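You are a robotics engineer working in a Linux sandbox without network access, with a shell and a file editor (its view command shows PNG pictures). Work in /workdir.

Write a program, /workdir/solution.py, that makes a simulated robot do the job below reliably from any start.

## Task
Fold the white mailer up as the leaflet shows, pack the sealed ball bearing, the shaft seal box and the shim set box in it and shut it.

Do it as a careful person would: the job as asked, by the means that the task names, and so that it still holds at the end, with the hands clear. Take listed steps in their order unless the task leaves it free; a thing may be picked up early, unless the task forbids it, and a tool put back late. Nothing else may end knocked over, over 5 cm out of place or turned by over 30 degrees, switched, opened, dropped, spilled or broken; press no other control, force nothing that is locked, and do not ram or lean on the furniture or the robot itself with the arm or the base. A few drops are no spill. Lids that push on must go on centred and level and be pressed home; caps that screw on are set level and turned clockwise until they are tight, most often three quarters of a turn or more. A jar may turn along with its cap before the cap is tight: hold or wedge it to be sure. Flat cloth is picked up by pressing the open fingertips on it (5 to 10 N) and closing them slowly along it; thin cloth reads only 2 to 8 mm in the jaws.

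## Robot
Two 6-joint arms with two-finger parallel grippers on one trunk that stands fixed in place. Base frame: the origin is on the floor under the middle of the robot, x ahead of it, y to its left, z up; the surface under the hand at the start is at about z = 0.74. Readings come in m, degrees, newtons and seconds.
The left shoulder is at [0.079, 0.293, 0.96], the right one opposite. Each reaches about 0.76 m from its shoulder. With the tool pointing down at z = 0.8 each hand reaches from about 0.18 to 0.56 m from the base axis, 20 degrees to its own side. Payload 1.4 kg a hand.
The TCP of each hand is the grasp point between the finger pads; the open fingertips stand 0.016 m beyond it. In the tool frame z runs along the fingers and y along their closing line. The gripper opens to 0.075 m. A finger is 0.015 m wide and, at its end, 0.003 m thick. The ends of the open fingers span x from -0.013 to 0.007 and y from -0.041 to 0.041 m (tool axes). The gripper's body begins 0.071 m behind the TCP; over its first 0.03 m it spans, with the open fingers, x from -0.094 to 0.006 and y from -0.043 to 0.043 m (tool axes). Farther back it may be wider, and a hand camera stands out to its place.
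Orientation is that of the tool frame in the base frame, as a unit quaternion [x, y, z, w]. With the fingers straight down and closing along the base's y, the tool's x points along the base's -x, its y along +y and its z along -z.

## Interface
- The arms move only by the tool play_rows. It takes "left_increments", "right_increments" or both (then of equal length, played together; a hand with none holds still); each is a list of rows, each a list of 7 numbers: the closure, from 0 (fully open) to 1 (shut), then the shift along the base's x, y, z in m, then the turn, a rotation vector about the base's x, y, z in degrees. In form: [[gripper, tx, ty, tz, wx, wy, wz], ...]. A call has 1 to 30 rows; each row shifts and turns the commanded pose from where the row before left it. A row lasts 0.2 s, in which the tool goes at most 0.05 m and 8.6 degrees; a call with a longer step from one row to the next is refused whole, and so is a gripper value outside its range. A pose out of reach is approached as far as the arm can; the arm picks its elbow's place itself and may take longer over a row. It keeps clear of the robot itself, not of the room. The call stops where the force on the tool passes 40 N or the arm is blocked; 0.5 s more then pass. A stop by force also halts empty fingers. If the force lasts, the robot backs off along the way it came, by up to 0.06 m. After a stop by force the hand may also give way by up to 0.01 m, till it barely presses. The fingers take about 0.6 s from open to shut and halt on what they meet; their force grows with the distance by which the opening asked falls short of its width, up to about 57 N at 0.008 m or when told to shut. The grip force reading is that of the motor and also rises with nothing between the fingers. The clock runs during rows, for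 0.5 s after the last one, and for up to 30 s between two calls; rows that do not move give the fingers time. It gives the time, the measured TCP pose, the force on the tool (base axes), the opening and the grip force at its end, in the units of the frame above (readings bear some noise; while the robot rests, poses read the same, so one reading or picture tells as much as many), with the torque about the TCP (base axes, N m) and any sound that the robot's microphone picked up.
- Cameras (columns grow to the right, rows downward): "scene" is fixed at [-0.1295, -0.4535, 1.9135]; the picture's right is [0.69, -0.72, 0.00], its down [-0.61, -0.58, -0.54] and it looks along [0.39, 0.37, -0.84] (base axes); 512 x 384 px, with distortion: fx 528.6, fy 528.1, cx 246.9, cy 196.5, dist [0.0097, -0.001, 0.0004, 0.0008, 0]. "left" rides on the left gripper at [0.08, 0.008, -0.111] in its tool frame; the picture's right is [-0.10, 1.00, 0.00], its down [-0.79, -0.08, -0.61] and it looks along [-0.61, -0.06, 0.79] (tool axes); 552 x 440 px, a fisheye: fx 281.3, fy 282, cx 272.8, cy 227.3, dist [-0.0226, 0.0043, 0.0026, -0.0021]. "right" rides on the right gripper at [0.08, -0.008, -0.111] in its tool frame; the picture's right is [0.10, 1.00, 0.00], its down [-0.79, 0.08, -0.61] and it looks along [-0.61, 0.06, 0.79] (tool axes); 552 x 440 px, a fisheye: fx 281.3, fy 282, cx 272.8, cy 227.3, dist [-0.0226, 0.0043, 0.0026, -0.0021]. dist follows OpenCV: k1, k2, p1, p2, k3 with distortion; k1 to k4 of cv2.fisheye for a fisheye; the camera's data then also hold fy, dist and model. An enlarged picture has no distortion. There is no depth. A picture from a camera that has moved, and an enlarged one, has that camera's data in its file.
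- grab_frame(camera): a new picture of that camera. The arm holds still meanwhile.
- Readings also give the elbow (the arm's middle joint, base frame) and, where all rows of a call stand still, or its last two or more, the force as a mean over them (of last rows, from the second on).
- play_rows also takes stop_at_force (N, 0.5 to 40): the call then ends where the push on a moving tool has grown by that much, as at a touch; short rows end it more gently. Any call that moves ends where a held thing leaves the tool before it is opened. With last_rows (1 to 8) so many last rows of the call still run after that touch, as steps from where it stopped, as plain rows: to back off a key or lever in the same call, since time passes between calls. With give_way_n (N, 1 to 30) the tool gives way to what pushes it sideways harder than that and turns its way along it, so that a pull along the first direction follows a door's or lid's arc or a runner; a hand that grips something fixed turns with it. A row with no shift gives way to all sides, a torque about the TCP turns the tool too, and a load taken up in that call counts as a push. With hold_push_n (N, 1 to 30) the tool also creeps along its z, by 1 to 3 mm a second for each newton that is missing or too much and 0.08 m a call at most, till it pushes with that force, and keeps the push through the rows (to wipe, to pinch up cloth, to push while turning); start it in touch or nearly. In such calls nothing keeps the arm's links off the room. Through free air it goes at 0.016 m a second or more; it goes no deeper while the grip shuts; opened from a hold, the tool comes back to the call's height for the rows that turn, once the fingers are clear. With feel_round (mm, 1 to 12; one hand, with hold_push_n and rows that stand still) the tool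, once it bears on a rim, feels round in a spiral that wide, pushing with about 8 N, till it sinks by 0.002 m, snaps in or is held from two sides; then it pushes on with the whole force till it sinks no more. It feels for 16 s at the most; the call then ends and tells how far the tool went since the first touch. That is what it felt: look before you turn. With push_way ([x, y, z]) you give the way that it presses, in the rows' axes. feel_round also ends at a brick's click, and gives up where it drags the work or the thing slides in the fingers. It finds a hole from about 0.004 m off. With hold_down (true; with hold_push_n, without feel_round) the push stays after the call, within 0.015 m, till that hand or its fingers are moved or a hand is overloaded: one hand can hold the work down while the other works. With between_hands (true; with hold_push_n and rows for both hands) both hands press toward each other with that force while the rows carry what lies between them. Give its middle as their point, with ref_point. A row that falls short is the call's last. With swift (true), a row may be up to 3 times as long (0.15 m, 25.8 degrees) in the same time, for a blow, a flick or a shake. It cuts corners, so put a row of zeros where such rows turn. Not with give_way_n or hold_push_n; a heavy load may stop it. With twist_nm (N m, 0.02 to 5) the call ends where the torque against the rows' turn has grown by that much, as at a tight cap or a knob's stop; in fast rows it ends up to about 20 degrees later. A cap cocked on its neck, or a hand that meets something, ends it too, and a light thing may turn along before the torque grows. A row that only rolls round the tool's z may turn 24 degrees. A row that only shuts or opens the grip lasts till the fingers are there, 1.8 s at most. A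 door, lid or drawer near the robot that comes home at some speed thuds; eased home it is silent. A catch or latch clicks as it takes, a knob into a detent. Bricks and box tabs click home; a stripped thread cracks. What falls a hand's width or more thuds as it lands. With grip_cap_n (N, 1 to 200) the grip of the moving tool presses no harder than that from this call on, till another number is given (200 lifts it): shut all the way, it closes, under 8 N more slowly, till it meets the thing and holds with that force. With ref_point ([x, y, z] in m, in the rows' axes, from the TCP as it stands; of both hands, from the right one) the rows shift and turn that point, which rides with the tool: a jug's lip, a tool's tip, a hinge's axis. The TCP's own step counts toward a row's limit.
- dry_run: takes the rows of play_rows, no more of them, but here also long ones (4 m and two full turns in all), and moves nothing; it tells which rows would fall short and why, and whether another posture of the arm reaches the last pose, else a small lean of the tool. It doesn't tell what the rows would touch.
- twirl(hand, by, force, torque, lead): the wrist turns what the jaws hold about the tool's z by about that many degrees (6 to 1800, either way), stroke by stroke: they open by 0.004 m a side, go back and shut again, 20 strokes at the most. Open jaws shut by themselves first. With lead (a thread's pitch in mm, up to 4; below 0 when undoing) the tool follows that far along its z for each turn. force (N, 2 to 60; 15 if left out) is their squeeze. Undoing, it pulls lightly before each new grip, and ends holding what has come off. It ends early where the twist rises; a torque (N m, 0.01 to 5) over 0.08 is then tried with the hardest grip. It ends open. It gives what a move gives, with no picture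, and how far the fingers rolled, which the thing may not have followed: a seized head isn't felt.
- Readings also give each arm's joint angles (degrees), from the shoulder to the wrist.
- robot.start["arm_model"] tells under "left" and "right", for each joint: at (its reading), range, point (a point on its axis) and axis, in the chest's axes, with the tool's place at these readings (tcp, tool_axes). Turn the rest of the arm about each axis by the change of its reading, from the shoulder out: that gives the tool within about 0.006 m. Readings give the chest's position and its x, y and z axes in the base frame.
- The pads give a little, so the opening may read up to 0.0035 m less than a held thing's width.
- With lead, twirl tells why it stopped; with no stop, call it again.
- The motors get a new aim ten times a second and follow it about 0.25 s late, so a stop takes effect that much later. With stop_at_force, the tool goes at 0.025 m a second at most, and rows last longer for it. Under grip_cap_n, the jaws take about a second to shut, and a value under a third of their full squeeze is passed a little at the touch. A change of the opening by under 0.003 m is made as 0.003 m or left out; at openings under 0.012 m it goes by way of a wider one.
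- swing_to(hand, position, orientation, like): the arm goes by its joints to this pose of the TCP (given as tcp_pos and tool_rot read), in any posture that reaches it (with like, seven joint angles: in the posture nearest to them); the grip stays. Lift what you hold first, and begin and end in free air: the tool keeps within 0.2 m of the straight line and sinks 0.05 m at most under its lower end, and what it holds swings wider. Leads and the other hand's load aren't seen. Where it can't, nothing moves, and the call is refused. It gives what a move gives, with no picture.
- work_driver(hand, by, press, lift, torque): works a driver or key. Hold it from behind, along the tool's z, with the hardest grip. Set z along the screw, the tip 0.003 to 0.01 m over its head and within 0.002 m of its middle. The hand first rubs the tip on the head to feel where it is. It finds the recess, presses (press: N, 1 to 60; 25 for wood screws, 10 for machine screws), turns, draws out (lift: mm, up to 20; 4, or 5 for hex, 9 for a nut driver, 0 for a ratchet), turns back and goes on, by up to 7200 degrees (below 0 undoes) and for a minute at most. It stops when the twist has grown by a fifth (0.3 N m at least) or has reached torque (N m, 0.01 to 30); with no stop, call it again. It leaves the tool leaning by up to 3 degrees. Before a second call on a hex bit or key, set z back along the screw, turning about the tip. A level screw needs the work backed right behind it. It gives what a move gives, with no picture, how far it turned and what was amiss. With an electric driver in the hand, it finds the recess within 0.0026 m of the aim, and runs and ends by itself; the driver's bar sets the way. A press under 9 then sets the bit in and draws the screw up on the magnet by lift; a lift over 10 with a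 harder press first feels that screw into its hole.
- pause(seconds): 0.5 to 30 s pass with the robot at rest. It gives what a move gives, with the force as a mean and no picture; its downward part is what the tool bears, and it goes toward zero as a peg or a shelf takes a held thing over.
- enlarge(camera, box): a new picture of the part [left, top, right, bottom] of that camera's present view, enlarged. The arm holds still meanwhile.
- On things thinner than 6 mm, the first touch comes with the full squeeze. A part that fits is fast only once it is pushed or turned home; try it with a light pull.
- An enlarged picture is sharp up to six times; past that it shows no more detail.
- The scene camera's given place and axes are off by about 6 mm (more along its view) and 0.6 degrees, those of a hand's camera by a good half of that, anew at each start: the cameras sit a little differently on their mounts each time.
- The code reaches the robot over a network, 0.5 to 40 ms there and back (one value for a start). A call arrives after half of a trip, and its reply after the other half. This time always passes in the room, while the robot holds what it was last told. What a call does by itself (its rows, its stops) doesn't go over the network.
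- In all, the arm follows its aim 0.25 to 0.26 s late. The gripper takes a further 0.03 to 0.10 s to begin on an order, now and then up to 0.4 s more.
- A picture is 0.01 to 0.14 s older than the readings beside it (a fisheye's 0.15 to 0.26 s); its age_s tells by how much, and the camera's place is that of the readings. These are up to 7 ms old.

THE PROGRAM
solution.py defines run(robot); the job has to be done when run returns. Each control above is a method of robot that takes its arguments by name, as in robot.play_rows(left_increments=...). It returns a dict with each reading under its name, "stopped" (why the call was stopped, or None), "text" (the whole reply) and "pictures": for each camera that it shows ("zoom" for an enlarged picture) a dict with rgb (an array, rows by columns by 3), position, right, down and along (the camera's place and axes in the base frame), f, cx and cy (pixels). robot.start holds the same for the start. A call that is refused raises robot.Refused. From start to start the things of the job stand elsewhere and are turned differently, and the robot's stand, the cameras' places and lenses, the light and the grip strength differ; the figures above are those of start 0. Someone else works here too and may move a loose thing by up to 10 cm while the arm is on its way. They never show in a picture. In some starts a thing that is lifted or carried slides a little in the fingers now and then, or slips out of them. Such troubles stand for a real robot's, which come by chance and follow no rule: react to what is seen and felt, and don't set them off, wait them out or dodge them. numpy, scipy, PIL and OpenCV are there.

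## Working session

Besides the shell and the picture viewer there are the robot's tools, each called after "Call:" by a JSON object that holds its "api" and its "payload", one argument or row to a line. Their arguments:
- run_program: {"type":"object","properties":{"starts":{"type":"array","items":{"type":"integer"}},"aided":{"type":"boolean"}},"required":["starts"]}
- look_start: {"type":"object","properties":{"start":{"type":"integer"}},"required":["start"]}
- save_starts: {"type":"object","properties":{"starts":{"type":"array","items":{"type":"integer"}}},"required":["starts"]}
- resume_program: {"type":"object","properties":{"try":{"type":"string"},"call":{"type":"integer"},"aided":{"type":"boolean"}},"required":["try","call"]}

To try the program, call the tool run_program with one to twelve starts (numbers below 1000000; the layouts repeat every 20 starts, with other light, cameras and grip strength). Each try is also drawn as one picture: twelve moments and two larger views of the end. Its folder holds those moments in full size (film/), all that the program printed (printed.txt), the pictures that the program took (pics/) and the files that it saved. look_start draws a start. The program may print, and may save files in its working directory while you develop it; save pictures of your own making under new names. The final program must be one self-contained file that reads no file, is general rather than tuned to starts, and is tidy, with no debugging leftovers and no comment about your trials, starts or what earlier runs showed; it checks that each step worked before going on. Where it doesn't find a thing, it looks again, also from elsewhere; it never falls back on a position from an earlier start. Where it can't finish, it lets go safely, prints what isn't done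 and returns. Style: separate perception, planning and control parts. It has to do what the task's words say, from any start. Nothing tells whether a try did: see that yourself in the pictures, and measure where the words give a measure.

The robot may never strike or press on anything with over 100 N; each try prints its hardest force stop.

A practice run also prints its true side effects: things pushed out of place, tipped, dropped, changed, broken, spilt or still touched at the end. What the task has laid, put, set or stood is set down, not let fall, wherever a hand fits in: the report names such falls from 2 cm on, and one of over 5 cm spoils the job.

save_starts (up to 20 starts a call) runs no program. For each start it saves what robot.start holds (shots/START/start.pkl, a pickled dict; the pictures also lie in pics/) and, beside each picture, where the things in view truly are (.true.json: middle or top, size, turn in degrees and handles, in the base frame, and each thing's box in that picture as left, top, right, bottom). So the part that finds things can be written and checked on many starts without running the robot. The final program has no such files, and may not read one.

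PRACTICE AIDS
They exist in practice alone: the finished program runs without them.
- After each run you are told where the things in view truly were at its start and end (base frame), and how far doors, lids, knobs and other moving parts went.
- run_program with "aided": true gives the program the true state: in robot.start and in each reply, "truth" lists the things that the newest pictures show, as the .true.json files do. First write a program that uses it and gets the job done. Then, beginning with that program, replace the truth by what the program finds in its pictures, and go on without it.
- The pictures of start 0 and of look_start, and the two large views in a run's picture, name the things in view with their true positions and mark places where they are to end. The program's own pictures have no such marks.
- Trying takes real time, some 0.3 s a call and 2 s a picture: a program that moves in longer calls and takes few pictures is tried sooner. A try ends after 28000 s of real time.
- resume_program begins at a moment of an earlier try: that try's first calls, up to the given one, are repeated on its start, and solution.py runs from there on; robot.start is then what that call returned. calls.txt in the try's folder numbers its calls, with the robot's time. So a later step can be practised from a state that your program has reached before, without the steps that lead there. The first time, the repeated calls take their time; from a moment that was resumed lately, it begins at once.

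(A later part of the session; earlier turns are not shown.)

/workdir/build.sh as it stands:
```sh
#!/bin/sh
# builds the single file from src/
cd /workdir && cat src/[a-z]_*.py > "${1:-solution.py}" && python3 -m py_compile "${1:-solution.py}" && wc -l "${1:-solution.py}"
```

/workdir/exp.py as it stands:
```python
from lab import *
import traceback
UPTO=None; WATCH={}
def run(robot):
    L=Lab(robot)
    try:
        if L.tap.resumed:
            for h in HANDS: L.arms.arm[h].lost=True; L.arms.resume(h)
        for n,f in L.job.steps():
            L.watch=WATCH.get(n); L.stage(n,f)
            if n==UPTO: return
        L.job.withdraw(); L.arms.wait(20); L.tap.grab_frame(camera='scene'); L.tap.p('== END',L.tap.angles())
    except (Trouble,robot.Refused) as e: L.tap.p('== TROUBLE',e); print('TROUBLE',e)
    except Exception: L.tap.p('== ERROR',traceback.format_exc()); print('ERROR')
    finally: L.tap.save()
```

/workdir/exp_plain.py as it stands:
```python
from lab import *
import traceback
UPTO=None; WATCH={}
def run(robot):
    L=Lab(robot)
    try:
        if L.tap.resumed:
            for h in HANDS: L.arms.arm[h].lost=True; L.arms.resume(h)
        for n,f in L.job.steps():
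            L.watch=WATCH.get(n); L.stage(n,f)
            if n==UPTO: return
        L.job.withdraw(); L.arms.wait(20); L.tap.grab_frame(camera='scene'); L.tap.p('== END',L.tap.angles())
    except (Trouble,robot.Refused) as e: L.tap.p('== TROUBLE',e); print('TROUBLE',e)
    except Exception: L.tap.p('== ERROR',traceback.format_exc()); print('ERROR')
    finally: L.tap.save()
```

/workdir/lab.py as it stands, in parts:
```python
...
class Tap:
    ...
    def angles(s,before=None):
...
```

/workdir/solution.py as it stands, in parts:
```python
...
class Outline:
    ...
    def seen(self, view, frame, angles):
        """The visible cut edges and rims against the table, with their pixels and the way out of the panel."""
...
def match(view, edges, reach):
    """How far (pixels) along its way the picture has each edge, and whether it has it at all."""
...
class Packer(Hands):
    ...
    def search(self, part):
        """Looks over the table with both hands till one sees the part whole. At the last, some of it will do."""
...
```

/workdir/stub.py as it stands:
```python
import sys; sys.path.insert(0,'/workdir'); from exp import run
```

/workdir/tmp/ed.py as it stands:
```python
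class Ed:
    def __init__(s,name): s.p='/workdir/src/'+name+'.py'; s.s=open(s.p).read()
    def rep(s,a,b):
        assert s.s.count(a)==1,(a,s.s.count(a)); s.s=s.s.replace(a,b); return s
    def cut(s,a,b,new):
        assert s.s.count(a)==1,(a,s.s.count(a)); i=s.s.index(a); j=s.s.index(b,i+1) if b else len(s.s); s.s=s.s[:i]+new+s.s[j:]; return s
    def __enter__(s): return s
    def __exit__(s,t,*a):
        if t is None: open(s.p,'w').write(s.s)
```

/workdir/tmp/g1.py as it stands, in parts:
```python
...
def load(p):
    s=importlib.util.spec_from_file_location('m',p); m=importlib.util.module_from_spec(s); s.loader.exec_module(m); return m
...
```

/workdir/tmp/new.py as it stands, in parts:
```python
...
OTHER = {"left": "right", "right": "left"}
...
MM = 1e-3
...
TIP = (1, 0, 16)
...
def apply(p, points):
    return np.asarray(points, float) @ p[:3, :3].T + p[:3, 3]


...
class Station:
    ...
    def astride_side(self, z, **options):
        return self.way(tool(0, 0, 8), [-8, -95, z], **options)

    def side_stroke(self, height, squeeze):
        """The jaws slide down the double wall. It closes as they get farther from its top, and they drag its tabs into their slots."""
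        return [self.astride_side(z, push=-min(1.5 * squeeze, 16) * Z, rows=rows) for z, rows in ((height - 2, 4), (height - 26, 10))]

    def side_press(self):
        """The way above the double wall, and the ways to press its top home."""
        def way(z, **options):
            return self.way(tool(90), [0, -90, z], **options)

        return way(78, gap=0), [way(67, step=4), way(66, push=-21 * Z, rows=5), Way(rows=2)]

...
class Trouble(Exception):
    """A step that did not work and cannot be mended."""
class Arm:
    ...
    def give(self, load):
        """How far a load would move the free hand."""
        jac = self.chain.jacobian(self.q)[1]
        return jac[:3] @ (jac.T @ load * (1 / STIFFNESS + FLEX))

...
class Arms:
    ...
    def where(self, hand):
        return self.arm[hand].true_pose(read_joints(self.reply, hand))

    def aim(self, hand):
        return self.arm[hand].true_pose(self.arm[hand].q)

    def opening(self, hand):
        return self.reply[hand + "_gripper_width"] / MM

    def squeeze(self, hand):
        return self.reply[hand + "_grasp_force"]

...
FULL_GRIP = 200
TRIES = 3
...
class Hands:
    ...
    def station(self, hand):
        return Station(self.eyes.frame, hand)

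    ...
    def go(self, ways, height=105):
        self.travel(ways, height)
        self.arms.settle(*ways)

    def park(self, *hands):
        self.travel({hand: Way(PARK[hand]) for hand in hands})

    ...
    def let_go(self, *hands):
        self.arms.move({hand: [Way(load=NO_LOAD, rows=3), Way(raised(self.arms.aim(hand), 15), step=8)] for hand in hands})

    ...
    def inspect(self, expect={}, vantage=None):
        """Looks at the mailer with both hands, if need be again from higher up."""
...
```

```bash
cd /workdir && cp -r src src_078 && grep -h "fold_side:" runs/06*/log.txt runs/07*/log.txt | grep -o "[lr]([-0-9,]*) e([-0-9,]*)" | tr '\n' ' ' | cut -c1-1300; python3 - <<'E'
import sys; sys.path.insert(0,'tmp')
from ed import Ed
with Ed('c_plan') as e:
    e.rep('''        """The jaws slide down the double wall. It closes as they get farther from its top, and they drag its tabs into their slots."""
        return [self.astride_side(z, push=-min(1.5 * squeeze, 16) * Z, rows=rows) for z, rows in ((height - 2, 4), (height - 26, 10))]
''','''        """The jaws slide down the double wall. It closes as they get farther from its top, and they drag its tabs into their slots."""
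        return [self.astride_side(height - depth, push=-min(1.5 * squeeze, 10) * Z, rows=4) for depth in (2, 10, 18, 26)]
''')
with Ed('d_arms') as e:
    e.rep('''    def move(self, paths, **options):''','''    def above_aim(self, hand):
        """How far the fingertips stand above their aim."""
        return apply(self.where(hand) - self.aim(hand), np.array(TIP) * MM)[2]

    def down_force(self, hand):
        """How hard (N) a hand pushes down: its planned load, and what its lag adds."""
        arm = self.arm[hand]
        return self.above_aim(hand) / arm.give(np.eye(6)[2])[2] - arm.load[2]

    def move(self, paths, **options):''')
with Ed('f_job') as e:
    e.rep('''SIDE_WALL = (''','''STUCK = 13  # the push (N) beyond which the jaws count as stuck on it
SIDE_WALL = (''')
    e.rep('''        above, press = self.station(hand).side_press()
        self.park(OTHER[hand])
        self.go({hand: above}, 80)
        self.arms.move({hand: press}, grip_cap_n=FULL_GRIP)
        self.let_go(hand)
        walls = [f"{hand} {name}" for name in (*SIDE_WALL, "front ear", "back ear")]
        self.eyes.angles.update(dict.fromkeys([*walls, "front wall", "back wall"], 90))
        self.inspect({"lid": -61})
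''','''        walls = [f"{hand} {name}" for name in (*SIDE_WALL, "front ear", "back ear")]
        self.eyes.angles.update(dict.fromkeys([*walls, "front wall", "back wall"], 90))
        if not any(self.press_side(hand) for _ in range(TRIES)):
            raise Trouble(f"the {hand} wall could not be pressed home")

    def press_side(self, hand):
        """Presses the top of a locked wall home, and tells whether the fingertips stayed on it."""
        above, press = self.station(hand).side_press()
        self.park(OTHER[hand])
        self.go({hand: above}, 80)
        self.arms.move({hand: press}, grip_cap_n=FULL_GRIP)
        borne = self.arms.above_aim(hand) > -12 * MM
        self.let_go(hand)
        self.inspect({"lid": -61})
        return borne
''')
    e.rep('''        """Strokes the double wall downward from a height, and tells whether the jaws had the wall between them."""
''','''        """Strokes the double wall downward from a height, and tells whether the jaws had the wall between them.

        It ends at the tabs' click, or where the jaws stick: pushed harder, they could slip all at once and strike the floor."""
        clicks = self.arms.clicks
''')
    e.rep('''        return 6 < self.arms.opening(hand) < 18 and self.arms.move({hand: self.station(hand).side_stroke(height, self.arms.squeeze(hand))})
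''','''        astride = 6 < self.arms.opening(hand) < 18
        for way in self.station(hand).side_stroke(height, self.arms.squeeze(hand)):
            if not astride or self.arms.clicks > clicks or self.arms.down_force(hand) > STUCK:
                break
            astride = self.arms.move({hand: [way]})
        return astride
''')
    e.rep('''abs(apply(self.arms.where(hand) - self.arms.aim(hand), np.array(TIP) * MM)[2] + 2 * MM) < 7 * MM''','''abs(self.arms.above_aim(hand) + 2 * MM) < 7 * MM''')
E
./build.sh tmp/new.py && python3 tmp/fuzz.py 0 4 0.1 tmp/new.py 2>&1 | cut -c1-100; sed -n 60,120p lab.py | cut -c1-200 | grep -n -i "ck\|resum"; grep -H "^== .*\(left ears\|left wall\)" runs/072*/log.txt | cut -c1-110
```

```text
l(-2,97,66) e(-2,4,-0) r(-1,-96,67) e(-1,-3,1) l(-3,95,65) e(-3,2,-1) r(-3,-97,66) e(-3,-4,0) l(-2,96,67) e(-2,4,1) r(-1,-94,63) e(-1,-1,-3) l(-1,97,66) e(-1,4,-0) r(-1,-95,65) e(-1,-2,-1) l(-1,96,64) e(-1,3,-2) r(-1,-93,65) e(-1,-0,-1) l(0,94,65) e(0,1,-1) r(-1,-95,66) e(-1,-2,0) l(-3,95,66) e(-3,2,-0) r(-2,-95,65) e(-2,-2,-1) l(-2,95,67) e(-2,2,1) r(-2,-96,66) e(-2,-3,-0) l(-5,96,68) e(-5,3,2) l(-3,93,67) e(-3,3,1) r(-4,-93,65) e(-4,-3,-1) l(-1,92,64) e(-1,2,-2) l(-1,93,66) e(-1,3,0) r(-3,-92,66) e(-3,-2,-0) l(-3,93,67) e(-3,3,1) r(-3,-94,66) e(-3,-4,-0) l(-5,94,65) e(-5,4,-1) r(-3,-91,65) e(-3,-1,-1) l(-1,93,65) e(-1,3,-1) r(-1,-93,67) e(-1,-3,1) l(-1,92,66) e(-1,3,0) r(-4,-92,65) e(-4,-2,-1) l(-4,93,67) e(-4,3,1) r(-5,-95,68) e(-5,-5,2) l(-3,94,66) e(-3,4,0) r(-2,-93,66) e(-2,-3,-0) l(-0,92,65) e(-0,2,-1) r(-3,-92,65) e(-3,-3,-1) 
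2059 tmp/new.py
The mailer is packed and shut.
0 436 calls 1046 s 9
Stopped, as the shaft seal box could not be picked up. Not done: lay it out, fold the back wall, mov
1 67 calls 195 s 3
The mailer is packed and shut.
2 373 calls 931 s 8
Stopped, as the mailer was lost from sight. Not done: fold the tuck, shut the lid.
3 429 calls 1087 s 10
The mailer is packed and shut.
4 444 calls 1113 s 8
4:        if s.tap.resumed:
5:            c=pickle.load(open(s.nearest(s.tap.start),'rb')); s.restore(c); s.tap.upd(s.tap.start)
9:            ok=play(rows,**k); st=inspect.stack(0); fr=[f for f in st if f.filename.endswith(('_job.py','exp.py','solution.py'))]
19:            ok=sight(part,views,*a); caller=inspect.stack(0)[1].function
39:        return min(glob.glob(f'/workdir/ck/{s.no}_*_*.pkl'),key=lambda f:(round(far(f)/3),-os.path.getmtime(f)))
40:    def state(s): return dict(arms={h:{k:v for k,v in s.arms.arm[h].__dict__.items() if k!='chain'} for h in HANDS},done=list(s.done),truth=s.tap.truth,n=s.tap.n,reply=s.tap.last,clicks=s.arms.clicks,
53:        s.tap.p('--',name); fn(); s.done.append(name); s.tap.tag=name+' end'; os.makedirs('/workdir/ck',exist_ok=True)
54:        s.arms.wait(.5); pickle.dump(s.state(),open(f"/workdir/ck/{s.no}_{s.key(s.arms.reply)}.pkl",'wb'))
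runs/072_start24/log.txt:== fold the left ears: call 246 t=442 BW=72 FW=86 LBE=83 LFE=84 L=-64 RBE=83 RFE=83 R
runs/072_start24/log.txt:== fold the left wall: call 291 t=531 BW=88 FW=88 LBE=90 LFE=90 LIW=85 LOW=90 LWT=95 
runs/072_start29/log.txt:== fold the left ears: call 241 t=438 BW=69 FW=86 LBE=82 LFE=84 L=-63 RBE=83 RFE=84 R
runs/072_start29/log.txt:== fold the left wall: call 289 t=529 BW=88 FW=88 LBE=90 LFE=90 LIW=88 LOW=90 LWT=91 
runs/072_start34/log.txt:== fold the left ears: call 205 t=367 BW=72 FW=86 LBE=83 LFE=84 L=-64 RBE=83 RFE=83 R
runs/072_start34/log.txt:== fold the left wall: call 255 t=459 BW=88 FW=88 LBE=90 LFE=90 LIW=88 LOW=90 LWT=92 
runs/072_start41/log.txt:== fold the left ears: call 236 t=433 BW=72 FW=86 LBE=83 LFE=84 L=-63 RBE=83 RFE=83 R
runs/072_start41/log.txt:== fold the left wall: call 294 t=557 BW=88 FW=88 LBE=90 LFE=90 LIW=92 LOW=90 LWT=88 
runs/072_start45/log.txt:== fold the left ears: call 215 t=387 BW=70 FW=86 LBE=84 LFE=84 L=-62 RBE=83 RFE=83 R
runs/072_start45/log.txt:== fold the left wall: call 268 t=490 BW=88 FW=88 LBE=90 LFE=90 LIW=89 LOW=90 LWT=90 
runs/072_start56/log.txt:== fold the left ears: call 243 t=448 BW=72 FW=87 LBE=83 LFE=84 L=-64 RBE=84 RFE=84 R
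runs/072_start56/log.txt:== fold the left wall: call 307 t=574 BW=88 FW=88 LBE=90 LFE=90 LIW=86 LOW=90 LWT=93 
runs/072_start62/log.txt:== fold the left ears: call 234 t=416 BW=70 FW=85 LBE=82 LFE=84 L=-62 RBE=82 RFE=84 R
runs/072_start62/log.txt:== fold the left wall: call 288 t=520 BW=88 FW=88 LBE=90 LFE=90 LIW=90 LOW=90 LWT=90 
runs/072_start66/log.txt:== fold the left ears: call 201 t=364 BW=68 FW=86 LBE=83 LFE=84 L=-63 RBE=83 RFE=83 R
runs/072_start66/log.txt:== fold the left wall: call 258 t=470 BW=88 FW=88 LBE=90 LFE=90 LIW=90 LOW=90 LWT=90 
```

```bash
cd /workdir && cp exp_plain.py exp.py && sed -i 's/^UPTO=None/UPTO="fold the right wall"/' exp.py && cp stub.py solution.py
```

```text
(no output)
```

Call:
{"api": "run_program", "payload": {
  "starts": [41,45,125,126,127,133],
  "aided": true
}}

```text
start 41: the program ran to its end; ended at 631 s after 346 calls; force stops 0; side effects: none; picture: runs/081_start41/film.png
truly, at the start (base frame, m): white mailer middle [0.341, 0.045, 0.741], turned -57.0 degrees; sealed ball bearing middle [0.456, 0.328, 0.75], turned -172.0 degrees; white mailer inside top [0.345, 0.047, 0.743], turned -57.0 degrees; shaft seal box middle [0.394, -0.22, 0.749], turned -129.0 degrees; shim set box middle [0.561, -0.183, 0.748], turned 88.0 degrees; white mailer left outer wall middle [0.271, 0.154, 0.741], turned to 0.0 degrees (shut 90.0, open 0.0); white mailer left wall top middle [0.252, 0.184, 0.741], turned to 0.0 degrees (shut 90.0, open 0.0); white mailer left back ear middle [0.352, 0.198, 0.741], turned to 0.0 degrees (shut 90.0, open 0.0); white mailer back wall middle [0.419, 0.096, 0.741], turned to -0.0 degrees (shut 90.0, open 0.0); white mailer left front ear middle [0.198, 0.098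, 0.741], turned to -0.0 degrees (shut 90.0, open 0.0); white mailer left inner wall middle [0.233, 0.212, 0.741], turned to 0.0 degrees (shut 90.0, open 0.0); white mailer front wall middle [0.263, -0.005, 0.741], turned to 0.0 degrees (shut 90.0, open 0.0); white mailer left lid wing middle [0.437, 0.239, 0.741], turned to 0.0 degrees (shut 90.0, open 0.0); white mailer lid middle [0.496, 0.146, 0.741], turned to -0.0 degrees (shut 90.0, open 0.0); white mailer right outer wall middle [0.412, -0.064, 0.741], turned to 0.0 degrees (shut 90.0, open 0.0); white mailer right back ear middle [0.485, -0.008, 0.741], turned to 0.0 degrees (shut 90.0, open 0.0)
truly, at the end (base frame, m): white mailer middle [0.374, -0.008, 0.741], turned -91.0 degrees; sealed ball bearing middle [0.456, 0.328, 0.75], turned -172.0 degrees; white mailer inside top [0.378, -0.008, 0.743], turned -91.0 degrees; shaft seal box middle [0.302, -0.269, 0.749], turned -91.0 degrees; shim set box middle [0.51, -0.251, 0.748], turned -2.0 degrees; white mailer right lid wing middle [0.483, -0.115, 0.845], turned to 40.6 degrees (shut 90.0, open 0.0); white mailer left lid wing middle [0.494, 0.1, 0.831], turned to 0.3 degrees (shut 90.0, open 0.0); white mailer left wall top middle [0.376, 0.087, 0.805], turned to 90.0 degrees (shut 90.0, open 0.0); white mailer right wall top middle [0.372, -0.103, 0.805], turned to 90.3 degrees (shut 90.0, open 0.0); white mailer left back ear middle [0.411, 0.086, 0.772], turned to 89.5 degrees (shut 90.0, open 0.0); white mailer right back ear middle [0.407, -0.104, 0.772], turned to 89.5 degrees (shut 90.0, open 0.0); white mailer left outer wall middle [0.376, 0.09, 0.773], turned to 89.6 degrees (shut 90.0, open 0.0); white mailer right outer wall middle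 [0.372, -0.107, 0.773], turned to 89.6 degrees (shut 90.0, open 0.0); white mailer left inner wall middle [0.376, 0.083, 0.773], turned to 89.3 degrees (shut 90.0, open 0.0); white mailer right inner wall middle [0.372, -0.1, 0.773], turned to 89.1 degrees (shut 90.0, open 0.0); white mailer lid middle [0.491, -0.01, 0.831], turned to -63.1 degrees (shut 90.0, open 0.0)
truly, parts that move: white mailer left outer wall turns from 90 (shut) to 0 (open) degrees: 0 at the start, -4.3 to 90.4 on the way, 89.6 at the end; white mailer left wall top turns from 90 (shut) to 0 (open) degrees: 0 at the start, -0.2 to 96.2 on the way, 90 at the end; white mailer left back ear turns from 90 (shut) to 0 (open) degrees: 0 at the start, -32.1 to 152.2 on the way, 89.5 at the end; white mailer back wall turns from 90 (shut) to 0 (open) degrees: -0 at the start, -0 to 148.5 on the way, 89 at the end; white mailer left front ear turns from 90 (shut) to 0 (open) degrees: -0 at the start, -30.3 to 152.3 on the way, 89.5 at the end; white mailer left inner wall turns from 90 (shut) to 0 (open) degrees: 0 at the start, 0 to 108.8 on the way, 89.3 at the end; white mailer front wall turns from 90 (shut) to 0 (open) degrees: 0 at the start, 0 to 147.7 on the way, 89.2 at the end; white mailer left lid wing turns from 90 (shut) to 0 (open) degrees: 0 at the start, 0 to 0.3 on the way, 0.3 at the end

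start 45: the program ran to its end; ended at 572 s after 312 calls; force stops 0; side effects: none; picture: runs/081_start45/film.png
truly, at the start (base frame, m): white mailer middle [0.351, -0.009, 0.741], turned -100.0 degrees; sealed ball bearing middle [0.501, 0.242, 0.75], turned 137.0 degrees; white mailer inside top [0.355, -0.01, 0.743], turned -100.0 degrees; shaft seal box middle [0.364, -0.31, 0.749], turned -55.0 degrees; shim set box middle [0.567, -0.254, 0.748], turned -25.0 degrees; white mailer right inner wall middle [0.315, -0.205, 0.741], turned to 0.0 degrees (shut 90.0, open 0.0); white mailer right wall top middle [0.322, -0.171, 0.741], turned to 0.0 degrees (shut 90.0, open 0.0); white mailer left outer wall middle [0.375, 0.119, 0.741], turned to 0.0 degrees (shut 90.0, open 0.0); white mailer left front ear middle [0.283, 0.128, 0.741], turned to -0.0 degrees (shut 90.0, open 0.0); white mailer right outer wall middle [0.328, -0.137, 0.741], turned to 0.0 degrees (shut 90.0, open 0.0); white mailer left wall top middle [0.381, 0.153, 0.741], turned to 0.0 degrees (shut 90.0, open 0.0); white mailer front wall middle [0.26, 0.008, 0.741], turned to 0.0 degrees (shut 90.0, open 0.0); white mailer right back ear middle [0.419, -0.146, 0.741], turned to 0.0 degrees (shut 90.0, open 0.0); white mailer left inner wall middle [0.387, 0.187, 0.741], turned to 0.0 degrees (shut 90.0, open 0.0); white mailer left back ear middle [0.464, 0.095, 0.741], turned to 0.0 degrees (shut 90.0, open 0.0); white mailer right front ear middle [0.239, -0.113, 0.741], turned to -0.0 degrees (shut 90.0, open 0.0)
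truly, at the end (base frame, m): white mailer middle [0.384, -0.01, 0.741], turned -92.0 degrees; sealed ball bearing middle [0.501, 0.242, 0.75], turned 137.0 degrees; white mailer inside top [0.388, -0.01, 0.743], turned -92.0 degrees; shaft seal box middle [0.365, -0.314, 0.749], turned -91.0 degrees; shim set box middle [0.567, -0.254, 0.748], turned -25.0 degrees; white mailer right lid wing middle [0.492, -0.118, 0.845], turned to 41.4 degrees (shut 90.0, open 0.0); white mailer left lid wing middle [0.505, 0.097, 0.831], turned to -0.1 degrees (shut 90.0, open 0.0); white mailer left wall top middle [0.387, 0.085, 0.804], turned to 91.2 degrees (shut 90.0, open 0.0); white mailer right wall top middle [0.382, -0.105, 0.805], turned to 90.3 degrees (shut 90.0, open 0.0); white mailer left back ear middle [0.422, 0.084, 0.772], turned to 89.5 degrees (shut 90.0, open 0.0); white mailer right back ear middle [0.416, -0.106, 0.772], turned to 89.5 degrees (shut 90.0, open 0.0); white mailer left outer wall middle [0.387, 0.089, 0.773], turned to 89.6 degrees (shut 90.0, open 0.0); white mailer right outer wall middle [0.381, -0.108, 0.773], turned to 89.6 degrees (shut 90.0, open 0.0); white mailer left inner wall middle [0.387, 0.082, 0.773], turned to 88.2 degrees (shut 90.0, open 0.0); white mailer right inner wall middle [0.382, -0.101, 0.773], turned to 89.0 degrees (shut 90.0, open 0.0); white mailer lid middle [0.501, -0.013, 0.831], turned to -63.2 degrees (shut 90.0, open 0.0)
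truly, parts that move: white mailer right inner wall turns from 90 (shut) to 0 (open) degrees: 0 at the start, -0.3 to 100.2 on the way, 89 at the end; white mailer right wall top turns from 90 (shut) to 0 (open) degrees: 0 at the start, -0.5 to 98.6 on the way, 90.3 at the end; white mailer left outer wall turns from 90 (shut) to 0 (open) degrees: 0 at the start, -4.8 to 90.1 on the way, 89.6 at the end; white mailer left front ear turns from 90 (shut) to 0 (open) degrees: -0 at the start, -31.1 to 152.1 on the way, 89.5 at the end; white mailer right outer wall turns from 90 (shut) to 0 (open) degrees: 0 at the start, -0.8 to 90.2 on the way, 89.6 at the end; white mailer left wall top turns from 90 (shut) to 0 (open) degrees: 0 at the start, -0.2 to 95.6 on the way, 91.2 at the end; white mailer front wall turns from 90 (shut) to 0 (open) degrees: 0 at the start, 0 to 148 on the way, 89.2 at the end; white mailer right back ear turns from 90 (shut) to 0 (open) degrees: 0 at the start, -34.1 to 151.6 on the way, 89.5 at the end

start 125: the program ran to its end; ended at 579 s after 321 calls; force stops 0; side effects: none; picture: runs/081_start125/film.png
truly, at the start (base frame, m): white mailer middle [0.351, -0.009, 0.741], turned -100.0 degrees; sealed ball bearing middle [0.501, 0.242, 0.75], turned 137.0 degrees; white mailer inside top [0.355, -0.01, 0.743], turned -100.0 degrees; shaft seal box middle [0.364, -0.31, 0.749], turned -55.0 degrees; shim set box middle [0.567, -0.254, 0.748], turned -25.0 degrees; white mailer right wall top middle [0.322, -0.171, 0.741], turned to 0.0 degrees (shut 90.0, open 0.0); white mailer right inner wall middle [0.315, -0.205, 0.741], turned to 0.0 degrees (shut 90.0, open 0.0); white mailer right outer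 wall middle [0.328, -0.137, 0.741], turned to 0.0 degrees (shut 90.0, open 0.0); white mailer left front ear middle [0.283, 0.128, 0.741], turned to -0.0 degrees (shut 90.0, open 0.0); white mailer left outer wall middle [0.375, 0.119, 0.741], turned to 0.0 degrees (shut 90.0, open 0.0); white mailer right back ear middle [0.419, -0.146, 0.741], turned to 0.0 degrees (shut 90.0, open 0.0); white mailer left wall top middle [0.381, 0.153, 0.741], turned to 0.0 degrees (shut 90.0, open 0.0); white mailer front wall middle [0.26, 0.008, 0.741], turned to 0.0 degrees (shut 90.0, open 0.0); white mailer left inner wall middle [0.387, 0.187, 0.741], turned to 0.0 degrees (shut 90.0, open 0.0); white mailer right front ear middle [0.239, -0.113, 0.741], turned to -0.0 degrees (shut 90.0, open 0.0); white mailer left back ear middle [0.464, 0.095, 0.741], turned to 0.0 degrees (shut 90.0, open 0.0)
truly, at the end (base frame, m): white mailer middle [0.379, -0.008, 0.741], turned -89.0 degrees; sealed ball bearing middle [0.501, 0.242, 0.75], turned 137.0 degrees; white mailer inside top [0.383, -0.008, 0.743], turned -89.0 degrees; shaft seal box middle [0.356, -0.315, 0.749], turned -90.0 degrees; shim set box middle [0.567, -0.254, 0.748], turned -25.0 degrees; white mailer right lid wing middle [0.491, -0.109, 0.846], turned to 46.5 degrees (shut 90.0, open 0.0); white mailer left lid wing middle [0.494, 0.105, 0.831], turned to -0.1 degrees (shut 90.0, open 0.0); white mailer left wall top middle [0.376, 0.087, 0.804], turned to 91.4 degrees (shut 90.0, open 0.0); white mailer right wall top middle [0.381, -0.103, 0.804], turned to 91.4 degrees (shut 90.0, open 0.0); white mailer left back ear middle [0.411, 0.088, 0.772], turned to 89.5 degrees (shut 90.0, open 0.0); white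 mailer right back ear middle [0.415, -0.102, 0.772], turned to 89.5 degrees (shut 90.0, open 0.0); white mailer left outer wall middle [0.376, 0.091, 0.773], turned to 89.6 degrees (shut 90.0, open 0.0); white mailer right outer wall middle [0.381, -0.106, 0.773], turned to 89.6 degrees (shut 90.0, open 0.0); white mailer left inner wall middle [0.377, 0.083, 0.773], turned to 88.0 degrees (shut 90.0, open 0.0); white mailer right inner wall middle [0.381, -0.099, 0.773], turned to 88.0 degrees (shut 90.0, open 0.0); white mailer lid middle [0.495, -0.005, 0.831], turned to -63.2 degrees (shut 90.0, open 0.0)
truly, parts that move: white mailer right wall top turns from 90 (shut) to 0 (open) degrees: 0 at the start, -0.2 to 98.7 on the way, 91.4 at the end; white mailer right inner wall turns from 90 (shut) to 0 (open) degrees: 0 at the start, -0.2 to 100.1 on the way, 88 at the end; white mailer right outer wall turns from 90 (shut) to 0 (open) degrees: 0 at the start, -1.5 to 90.4 on the way, 89.6 at the end; white mailer left front ear turns from 90 (shut) to 0 (open) degrees: -0 at the start, -30.9 to 152.3 on the way, 89.5 at the end; white mailer left outer wall turns from 90 (shut) to 0 (open) degrees: 0 at the start, -2.7 to 90.3 on the way, 89.6 at the end; white mailer right back ear turns from 90 (shut) to 0 (open) degrees: 0 at the start, -32.6 to 152.5 on the way, 89.5 at the end; white mailer left wall top turns from 90 (shut) to 0 (open) degrees: 0 at the start, -0.2 to 93.2 on the way, 91.4 at the end; white mailer front wall turns from 90 (shut) to 0 (open) degrees: 0 at the start, 0 to 147.8 on the way, 89.2 at the end

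start 126: the program ran to its end; ended at 590 s after 322 calls; force stops 0; side effects: none; picture: runs/081_start126/film.png
truly, at the start (base frame, m): white mailer middle [0.361, -0.029, 0.741], turned -75.0 degrees; sealed ball bearing middle [0.508, 0.228, 0.75], turned -120.0 degrees; white mailer inside top [0.364, -0.028, 0.743], turned -75.0 degrees; shaft seal box middle [0.62, -0.307, 0.749], turned -147.0 degrees; shim set box middle [0.408, -0.376, 0.748], turned 144.0 degrees; white mailer left front ear middle [0.241, 0.066, 0.741], turned to -0.0 degrees (shut 90.0, open 0.0); white mailer left outer wall middle [0.328, 0.096, 0.741], turned to 0.0 degrees (shut 90.0, open 0.0); white mailer left wall top middle [0.319, 0.13, 0.741], turned to 0.0 degrees (shut 90.0, open 0.0); white mailer front wall middle [0.271, -0.053, 0.741], turned to 0.0 degrees (shut 90.0, open 0.0); white mailer left inner wall middle [0.31, 0.163, 0.741], turned to 0.0 degrees (shut 90.0, open 0.0); white mailer right front ear middle [0.303, -0.171, 0.741], turned to -0.0 degrees (shut 90.0, open 0.0); white mailer left back ear middle [0.418, 0.112, 0.741], turned to 0.0 degrees (shut 90.0, open 0.0); white mailer right outer wall middle [0.393, -0.155, 0.741], turned to 0.0 degrees (shut 90.0, open 0.0); white mailer right wall top middle [0.402, -0.189, 0.741], turned to 0.0 degrees (shut 90.0, open 0.0); white mailer back wall middle [0.451, -0.006, 0.741], turned to -0.0 degrees (shut 90.0, open 0.0); white mailer right inner wall middle [0.411, -0.222, 0.741], turned to 0.0 degrees (shut 90.0, open 0.0)
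truly, at the end (base frame, m): white mailer middle [0.38, 0.004, 0.741], turned -90.0 degrees; sealed ball bearing middle [0.508, 0.228, 0.75], turned -120.0 degrees; white mailer inside top [0.384, 0.004, 0.743], turned -90.0 degrees; shaft seal box middle [0.62, -0.307, 0.749], turned -147.0 degrees; shim set box middle [0.408, -0.376, 0.748], turned 144.0 degrees; white mailer right lid wing middle [0.49, -0.102, 0.845], turned to 41.1 degrees (shut 90.0, open 0.0); white mailer left lid wing middle [0.498, 0.113, 0.832], turned to 0.0 degrees (shut 90.0, open 0.0); white mailer left wall top middle [0.381, 0.099, 0.805], turned to 89.1 degrees (shut 90.0, open 0.0); white mailer right wall top middle [0.379, -0.092, 0.804], turned to 91.5 degrees (shut 90.0, open 0.0); white mailer left back ear middle [0.415, 0.098, 0.772], turned to 89.5 degrees (shut 90.0, open 0.0); white mailer right back ear middle [0.414, -0.092, 0.772], turned to 89.5 degrees (shut 90.0, open 0.0); white mailer left outer wall middle [0.381, 0.102, 0.773], turned to 89.6 degrees (shut 90.0, open 0.0); white mailer right outer wall middle [0.379, -0.095, 0.773], turned to 89.6 degrees (shut 90.0, open 0.0); white mailer left inner wall middle [0.381, 0.095, 0.774], turned to 90.3 degrees (shut 90.0, open 0.0); white mailer right inner wall middle [0.379, -0.088, 0.773], turned to 87.9 degrees (shut 90.0, open 0.0); white mailer lid middle [0.496, 0.003, 0.831], turned to -62.5 degrees (shut 90.0, open 0.0)
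truly, parts that move: white mailer left front ear turns from 90 (shut) to 0 (open) degrees: -0 at the start, -29.1 to 152.3 on the way, 89.5 at the end; white mailer left outer wall turns from 90 (shut) to 0 (open) degrees: 0 at the start, -1.8 to 90.4 on the way, 89.6 at the end; white mailer left wall top turns from 90 (shut) to 0 (open) degrees: 0 at the start, -0.2 to 91.7 on the way, 89.1 at the end; white mailer front wall turns from 90 (shut) to 0 (open) degrees: 0 at the start, 0 to 147.4 on the way, 89.2 at the end; white mailer left inner wall turns from 90 (shut) to 0 (open) degrees: 0 at the start, 0 to 109.7 on the way, 90.3 at the end; white mailer right front ear turns from 90 (shut) to 0 (open) degrees: -0 at the start, -29.1 to 152.1 on the way, 89.5 at the end; white mailer left back ear turns from 90 (shut) to 0 (open) degrees: 0 at the start, -26.7 to 150.4 on the way, 89.5 at the end; white mailer right outer wall turns from 90 (shut) to 0 (open) degrees: 0 at the start, -6.4 to 90.4 on the way, 89.6 at the end

start 127: the program ran to its end; ended at 601 s after 330 calls; force stops 0; side effects: none; picture: runs/081_start127/film.png
truly, at the start (base frame, m): white mailer middle [0.388, -0.117, 0.741], turned -69.0 degrees; sealed ball bearing middle [0.595, 0.195, 0.75], turned -72.0 degrees; white mailer inside top [0.391, -0.115, 0.743], turned -69.0 degrees; shaft seal box middle [0.611, -0.249, 0.749], turned -142.0 degrees; shim set box middle [0.545, -0.355, 0.748], turned 13.0 degrees; white mailer left inner wall middle [0.315, 0.068, 0.741], turned to 0.0 degrees (shut 90.0, open 0.0); white mailer left wall top middle [0.327, 0.036, 0.741], turned to 0.0 degrees (shut 90.0, open 0.0); white mailer left outer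 wall middle [0.34, 0.004, 0.741], turned to 0.0 degrees (shut 90.0, open 0.0); white mailer right front ear middle [0.347, -0.264, 0.741], turned to -0.0 degrees (shut 90.0, open 0.0); white mailer left back ear middle [0.428, 0.031, 0.741], turned to 0.0 degrees (shut 90.0, open 0.0); white mailer front wall middle [0.301, -0.151, 0.741], turned to 0.0 degrees (shut 90.0, open 0.0); white mailer left front ear middle [0.258, -0.037, 0.741], turned to -0.0 degrees (shut 90.0, open 0.0); white mailer right outer wall middle [0.435, -0.238, 0.741], turned to 0.0 degrees (shut 90.0, open 0.0); white mailer right wall top middle [0.448, -0.27, 0.741], turned to 0.0 degrees (shut 90.0, open 0.0); white mailer right inner wall middle [0.461, -0.302, 0.741], turned to 0.0 degrees (shut 90.0, open 0.0); white mailer left lid wing middle [0.52, 0.054, 0.741], turned to 0.0 degrees (shut 90.0, open 0.0)
truly, at the end (base frame, m): white mailer middle [0.383, 0.0, 0.741], turned -89.0 degrees; sealed ball bearing middle [0.562, 0.224, 0.75], turned -57.0 degrees; white mailer inside top [0.387, 0.0, 0.743], turned -89.0 degrees; shaft seal box middle [0.611, -0.249, 0.749], turned -142.0 degrees; shim set box middle [0.545, -0.355, 0.748], turned 13.0 degrees; white mailer right lid wing middle [0.492, -0.104, 0.848], turned to 39.6 degrees (shut 90.0, open 0.0); white mailer left lid wing middle [0.497, 0.112, 0.835], turned to 0.0 degrees (shut 90.0, open 0.0); white mailer left wall top middle [0.382, 0.095, 0.805], turned to 89.0 degrees (shut 90.0, open 0.0); white mailer right wall top middle [0.384, -0.095, 0.804], turned to 91.5 degrees (shut 90.0, open 0.0); white mailer left back ear middle [0.416, 0.096, 0.772], turned to 89.5 degrees (shut 90.0, open 0.0); white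 mailer right back ear middle [0.419, -0.095, 0.772], turned to 89.5 degrees (shut 90.0, open 0.0); white mailer left outer wall middle [0.382, 0.098, 0.773], turned to 89.6 degrees (shut 90.0, open 0.0); white mailer right outer wall middle [0.384, -0.099, 0.773], turned to 89.6 degrees (shut 90.0, open 0.0); white mailer left inner wall middle [0.382, 0.091, 0.774], turned to 90.4 degrees (shut 90.0, open 0.0); white mailer right inner wall middle [0.384, -0.091, 0.773], turned to 87.8 degrees (shut 90.0, open 0.0); white mailer lid middle [0.497, 0.002, 0.835], turned to -58.8 degrees (shut 90.0, open 0.0)
truly, parts that move: white mailer left inner wall turns from 90 (shut) to 0 (open) degrees: 0 at the start, 0 to 110.8 on the way, 90.4 at the end; white mailer left wall top turns from 90 (shut) to 0 (open) degrees: 0 at the start, -0.1 to 92.4 on the way, 89 at the end; white mailer left outer wall turns from 90 (shut) to 0 (open) degrees: 0 at the start, -6 to 90.2 on the way, 89.6 at the end; white mailer right front ear turns from 90 (shut) to 0 (open) degrees: -0 at the start, -27.9 to 151.9 on the way, 89.5 at the end; white mailer left back ear turns from 90 (shut) to 0 (open) degrees: 0 at the start, -16.1 to 150.8 on the way, 89.5 at the end; white mailer front wall turns from 90 (shut) to 0 (open) degrees: 0 at the start, 0 to 147 on the way, 89.2 at the end; white mailer left front ear turns from 90 (shut) to 0 (open) degrees: -0 at the start, -27.9 to 152.1 on the way, 89.5 at the end; white mailer right outer wall turns from 90 (shut) to 0 (open) degrees: 0 at the start, -3.1 to 90.4 on the way, 89.6 at the end

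start 133: the program ran to its end; ended at 668 s after 364 calls; force stops 0; side effects: none; picture: runs/081_start133/film.png
truly, at the start (base frame, m): white mailer middle [0.401, 0.063, 0.741], turned -73.0 degrees; sealed ball bearing middle [0.425, 0.316, 0.75], turned -162.0 degrees; white mailer inside top [0.405, 0.064, 0.743], turned -73.0 degrees; shaft seal box middle [0.578, -0.134, 0.749], turned -63.0 degrees; shim set box middle [0.527, -0.282, 0.748], turned -116.0 degrees; white mailer right front ear middle [0.349, -0.081, 0.741], turned to -0.0 degrees (shut 90.0, open 0.0); white mailer right outer wall middle [0.439, -0.061, 0.741], turned to 0.0 degrees (shut 90.0, open 0.0); white mailer right wall top middle [0.449, -0.095, 0.741], turned to 0.0 degrees (shut 90.0, open 0.0); white mailer right inner wall middle [0.459, -0.128, 0.741], turned to 0.0 degrees (shut 90.0, open 0.0); white mailer front wall middle [0.313, 0.036, 0.741], turned to 0.0 degrees (shut 90.0, open 0.0); white mailer left front ear middle [0.278, 0.154, 0.741], turned to -0.0 degrees (shut 90.0, open 0.0); white mailer left outer wall middle [0.364, 0.187, 0.741], turned to 0.0 degrees (shut 90.0, open 0.0); white mailer left wall top middle [0.354, 0.221, 0.741], turned to 0.0 degrees (shut 90.0, open 0.0); white mailer right back ear middle [0.524, -0.028, 0.741], turned to 0.0 degrees (shut 90.0, open 0.0); white mailer left inner wall middle [0.344, 0.254, 0.741], turned to 0.0 degrees (shut 90.0, open 0.0); white mailer back wall middle [0.491, 0.09, 0.741], turned to -0.0 degrees (shut 90.0, open 0.0)
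truly, at the end (base frame, m): white mailer middle [0.38, 0.003, 0.741], turned -91.0 degrees; sealed ball bearing middle [0.425, 0.316, 0.75], turned -162.0 degrees; white mailer inside top [0.384, 0.003, 0.743], turned -91.0 degrees; shaft seal box middle [0.454, -0.311, 0.749], turned -90.0 degrees; shim set box middle [0.527, -0.282, 0.748], turned -116.0 degrees; white mailer right lid wing middle [0.49, -0.101, 0.845], turned to 45.3 degrees (shut 90.0, open 0.0); white mailer left lid wing middle [0.499, 0.112, 0.831], turned to 0.9 degrees (shut 90.0, open 0.0); white mailer right wall top middle [0.379, -0.092, 0.804], turned to 93.8 degrees (shut 90.0, open 0.0); white mailer left wall top middle [0.381, 0.098, 0.804], turned to 93.5 degrees (shut 90.0, open 0.0); white mailer right back ear middle [0.414, -0.092, 0.772], turned to 89.5 degrees (shut 90.0, open 0.0); white mailer left back ear middle [0.416, 0.098, 0.772], turned to 89.5 degrees (shut 90.0, open 0.0); white mailer left outer wall middle [0.381, 0.102, 0.773], turned to 89.6 degrees (shut 90.0, open 0.0); white mailer right outer wall middle [0.379, -0.095, 0.773], turned to 89.6 degrees (shut 90.0, open 0.0); white mailer right inner wall middle [0.379, -0.088, 0.773], turned to 85.6 degrees (shut 90.0, open 0.0); white mailer left inner wall middle [0.381, 0.095, 0.773], turned to 85.9 degrees (shut 90.0, open 0.0); white mailer lid middle [0.497, 0.002, 0.83], turned to -64.0 degrees (shut 90.0, open 0.0)
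truly, parts that move: white mailer right front ear turns from 90 (shut) to 0 (open) degrees: -0 at the start, -25.9 to 152.3 on the way, 89.5 at the end; white mailer right outer wall turns from 90 (shut) to 0 (open) degrees: 0 at the start, -7 to 90.4 on the way, 89.6 at the end; white mailer right wall top turns from 90 (shut) to 0 (open) degrees: 0 at the start, -0.2 to 99.6 on the way, 93.8 at the end; white mailer right inner wall turns from 90 (shut) to 0 (open) degrees: 0 at the start, -1.3 to 104.8 on the way, 85.6 at the end; white mailer front wall turns from 90 (shut) to 0 (open) degrees: 0 at the start, 0 to 145.9 on the way, 89.2 at the end; white mailer left front ear turns from 90 (shut) to 0 (open) degrees: -0 at the start, -25.9 to 151.6 on the way, 89.5 at the end; white mailer left outer wall turns from 90 (shut) to 0 (open) degrees: 0 at the start, -10 to 90.4 on the way, 89.6 at the end; white mailer left wall top turns from 90 (shut) to 0 (open) degrees: 0 at the start, -0.1 to 93.5 on the way, 93.5 at the end
```

```bash
cd /workdir && cp solution_078.py solution.py; cat > tmp/strokes.py <<'E'
import re,glob,sys
for f in sorted(glob.glob(f'/workdir/runs/{sys.argv[1]}_*/log.txt')):
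    out=[];seen=set()
    for l in open(f):
        m=re.match(r'\[(\d+)\] (stroke|press_side):(\d+) (.)\(-?\d+,-?\d+,(-?\d+)\) e\(-?\d+,-?\d+,(-?\d+)\) w([\d.]+)( g-?\d+)?',l)
        if m and m[1] not in seen:
            seen.add(m[1]); out.append(f"P{m[5]}" if m[2]!='stroke' else f"|{m[4]}" if float(m[7])>14 else f"z{m[5]}/{m[6]}{(m[8] or '').strip()}")
        if l.startswith('  NOTE') and 'click' in l: out.append('CLICK')
        if 'passed its limit' in l: out.append('FORCE'+re.search(r'at (\d+) N',l)[1])
        if re.match('== .*(left|right) wall|== (TROUBLE|ERROR)',l): out.append('=='+' '.join(re.findall(r'.WT=\d+|TROUBLE.*|ERROR',l)))
    print(f.split('/')[3][9:],*out)
E
python3 tmp/strokes.py 081
```

```text
125 |l z36/-1g3 z34/-1g4 CLICK z29/2g4 P66 ==LWT=91 CLICK P64 ==LWT=91 RWT=91
126 |l z35/-2g5 z32/-3g6 z27/-0g5 CLICK z19/-0g6 P65 ==LWT=89 |r z38/1g25 z36/1g14 z35/8g14 |r z37/2g2 z34/1g8 z33/8g8 z31/14g10 CLICK z9/-0g2 P66 ==LWT=89 RWT=92
127 |l z36/-1g7 z32/-3g10 CLICK z31/4g10 P64 ==LWT=89 CLICK P65 ==LWT=89 RWT=92
133 |l z36/-1g4 CLICK z33/-2g5 P64 ==LWT=94 |r z37/-0g6 CLICK z31/-4g6 P66 ==LWT=94 RWT=94
41 |l z38/1g0 z37/2g0 z30/3g0 CLICK z28/9g6 P66 ==LWT=90 CLICK P67 ==LWT=90 RWT=90
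45 |l z38/1g1 z36/1g4 CLICK z27/-0g24 P66 ==LWT=91 CLICK P65 ==LWT=91 RWT=90
```

```bash
cd /workdir && cp exp_plain.py exp.py && ./build.sh && cp solution.py solution_082.py && cp -r src src_082 && diff solution_078.py solution.py | grep -c '^[<>]'; ls runs | sed 's/.*start//' | sort -n | uniq | tr '\n' ' '
```

```text
2059 solution.py
37
0 3 5 6 7 11 13 14 16 18 24 26 28 29 30 31 32 34 35 37 39 40 41 42 43 45 47 53 56 58 62 66 101 102 103 104 105 106 107 108 109 110 111 112 113 114 115 116 117 118 119 120 121 122 123 124 125 126 127 128 129 130 131 132 133 
```

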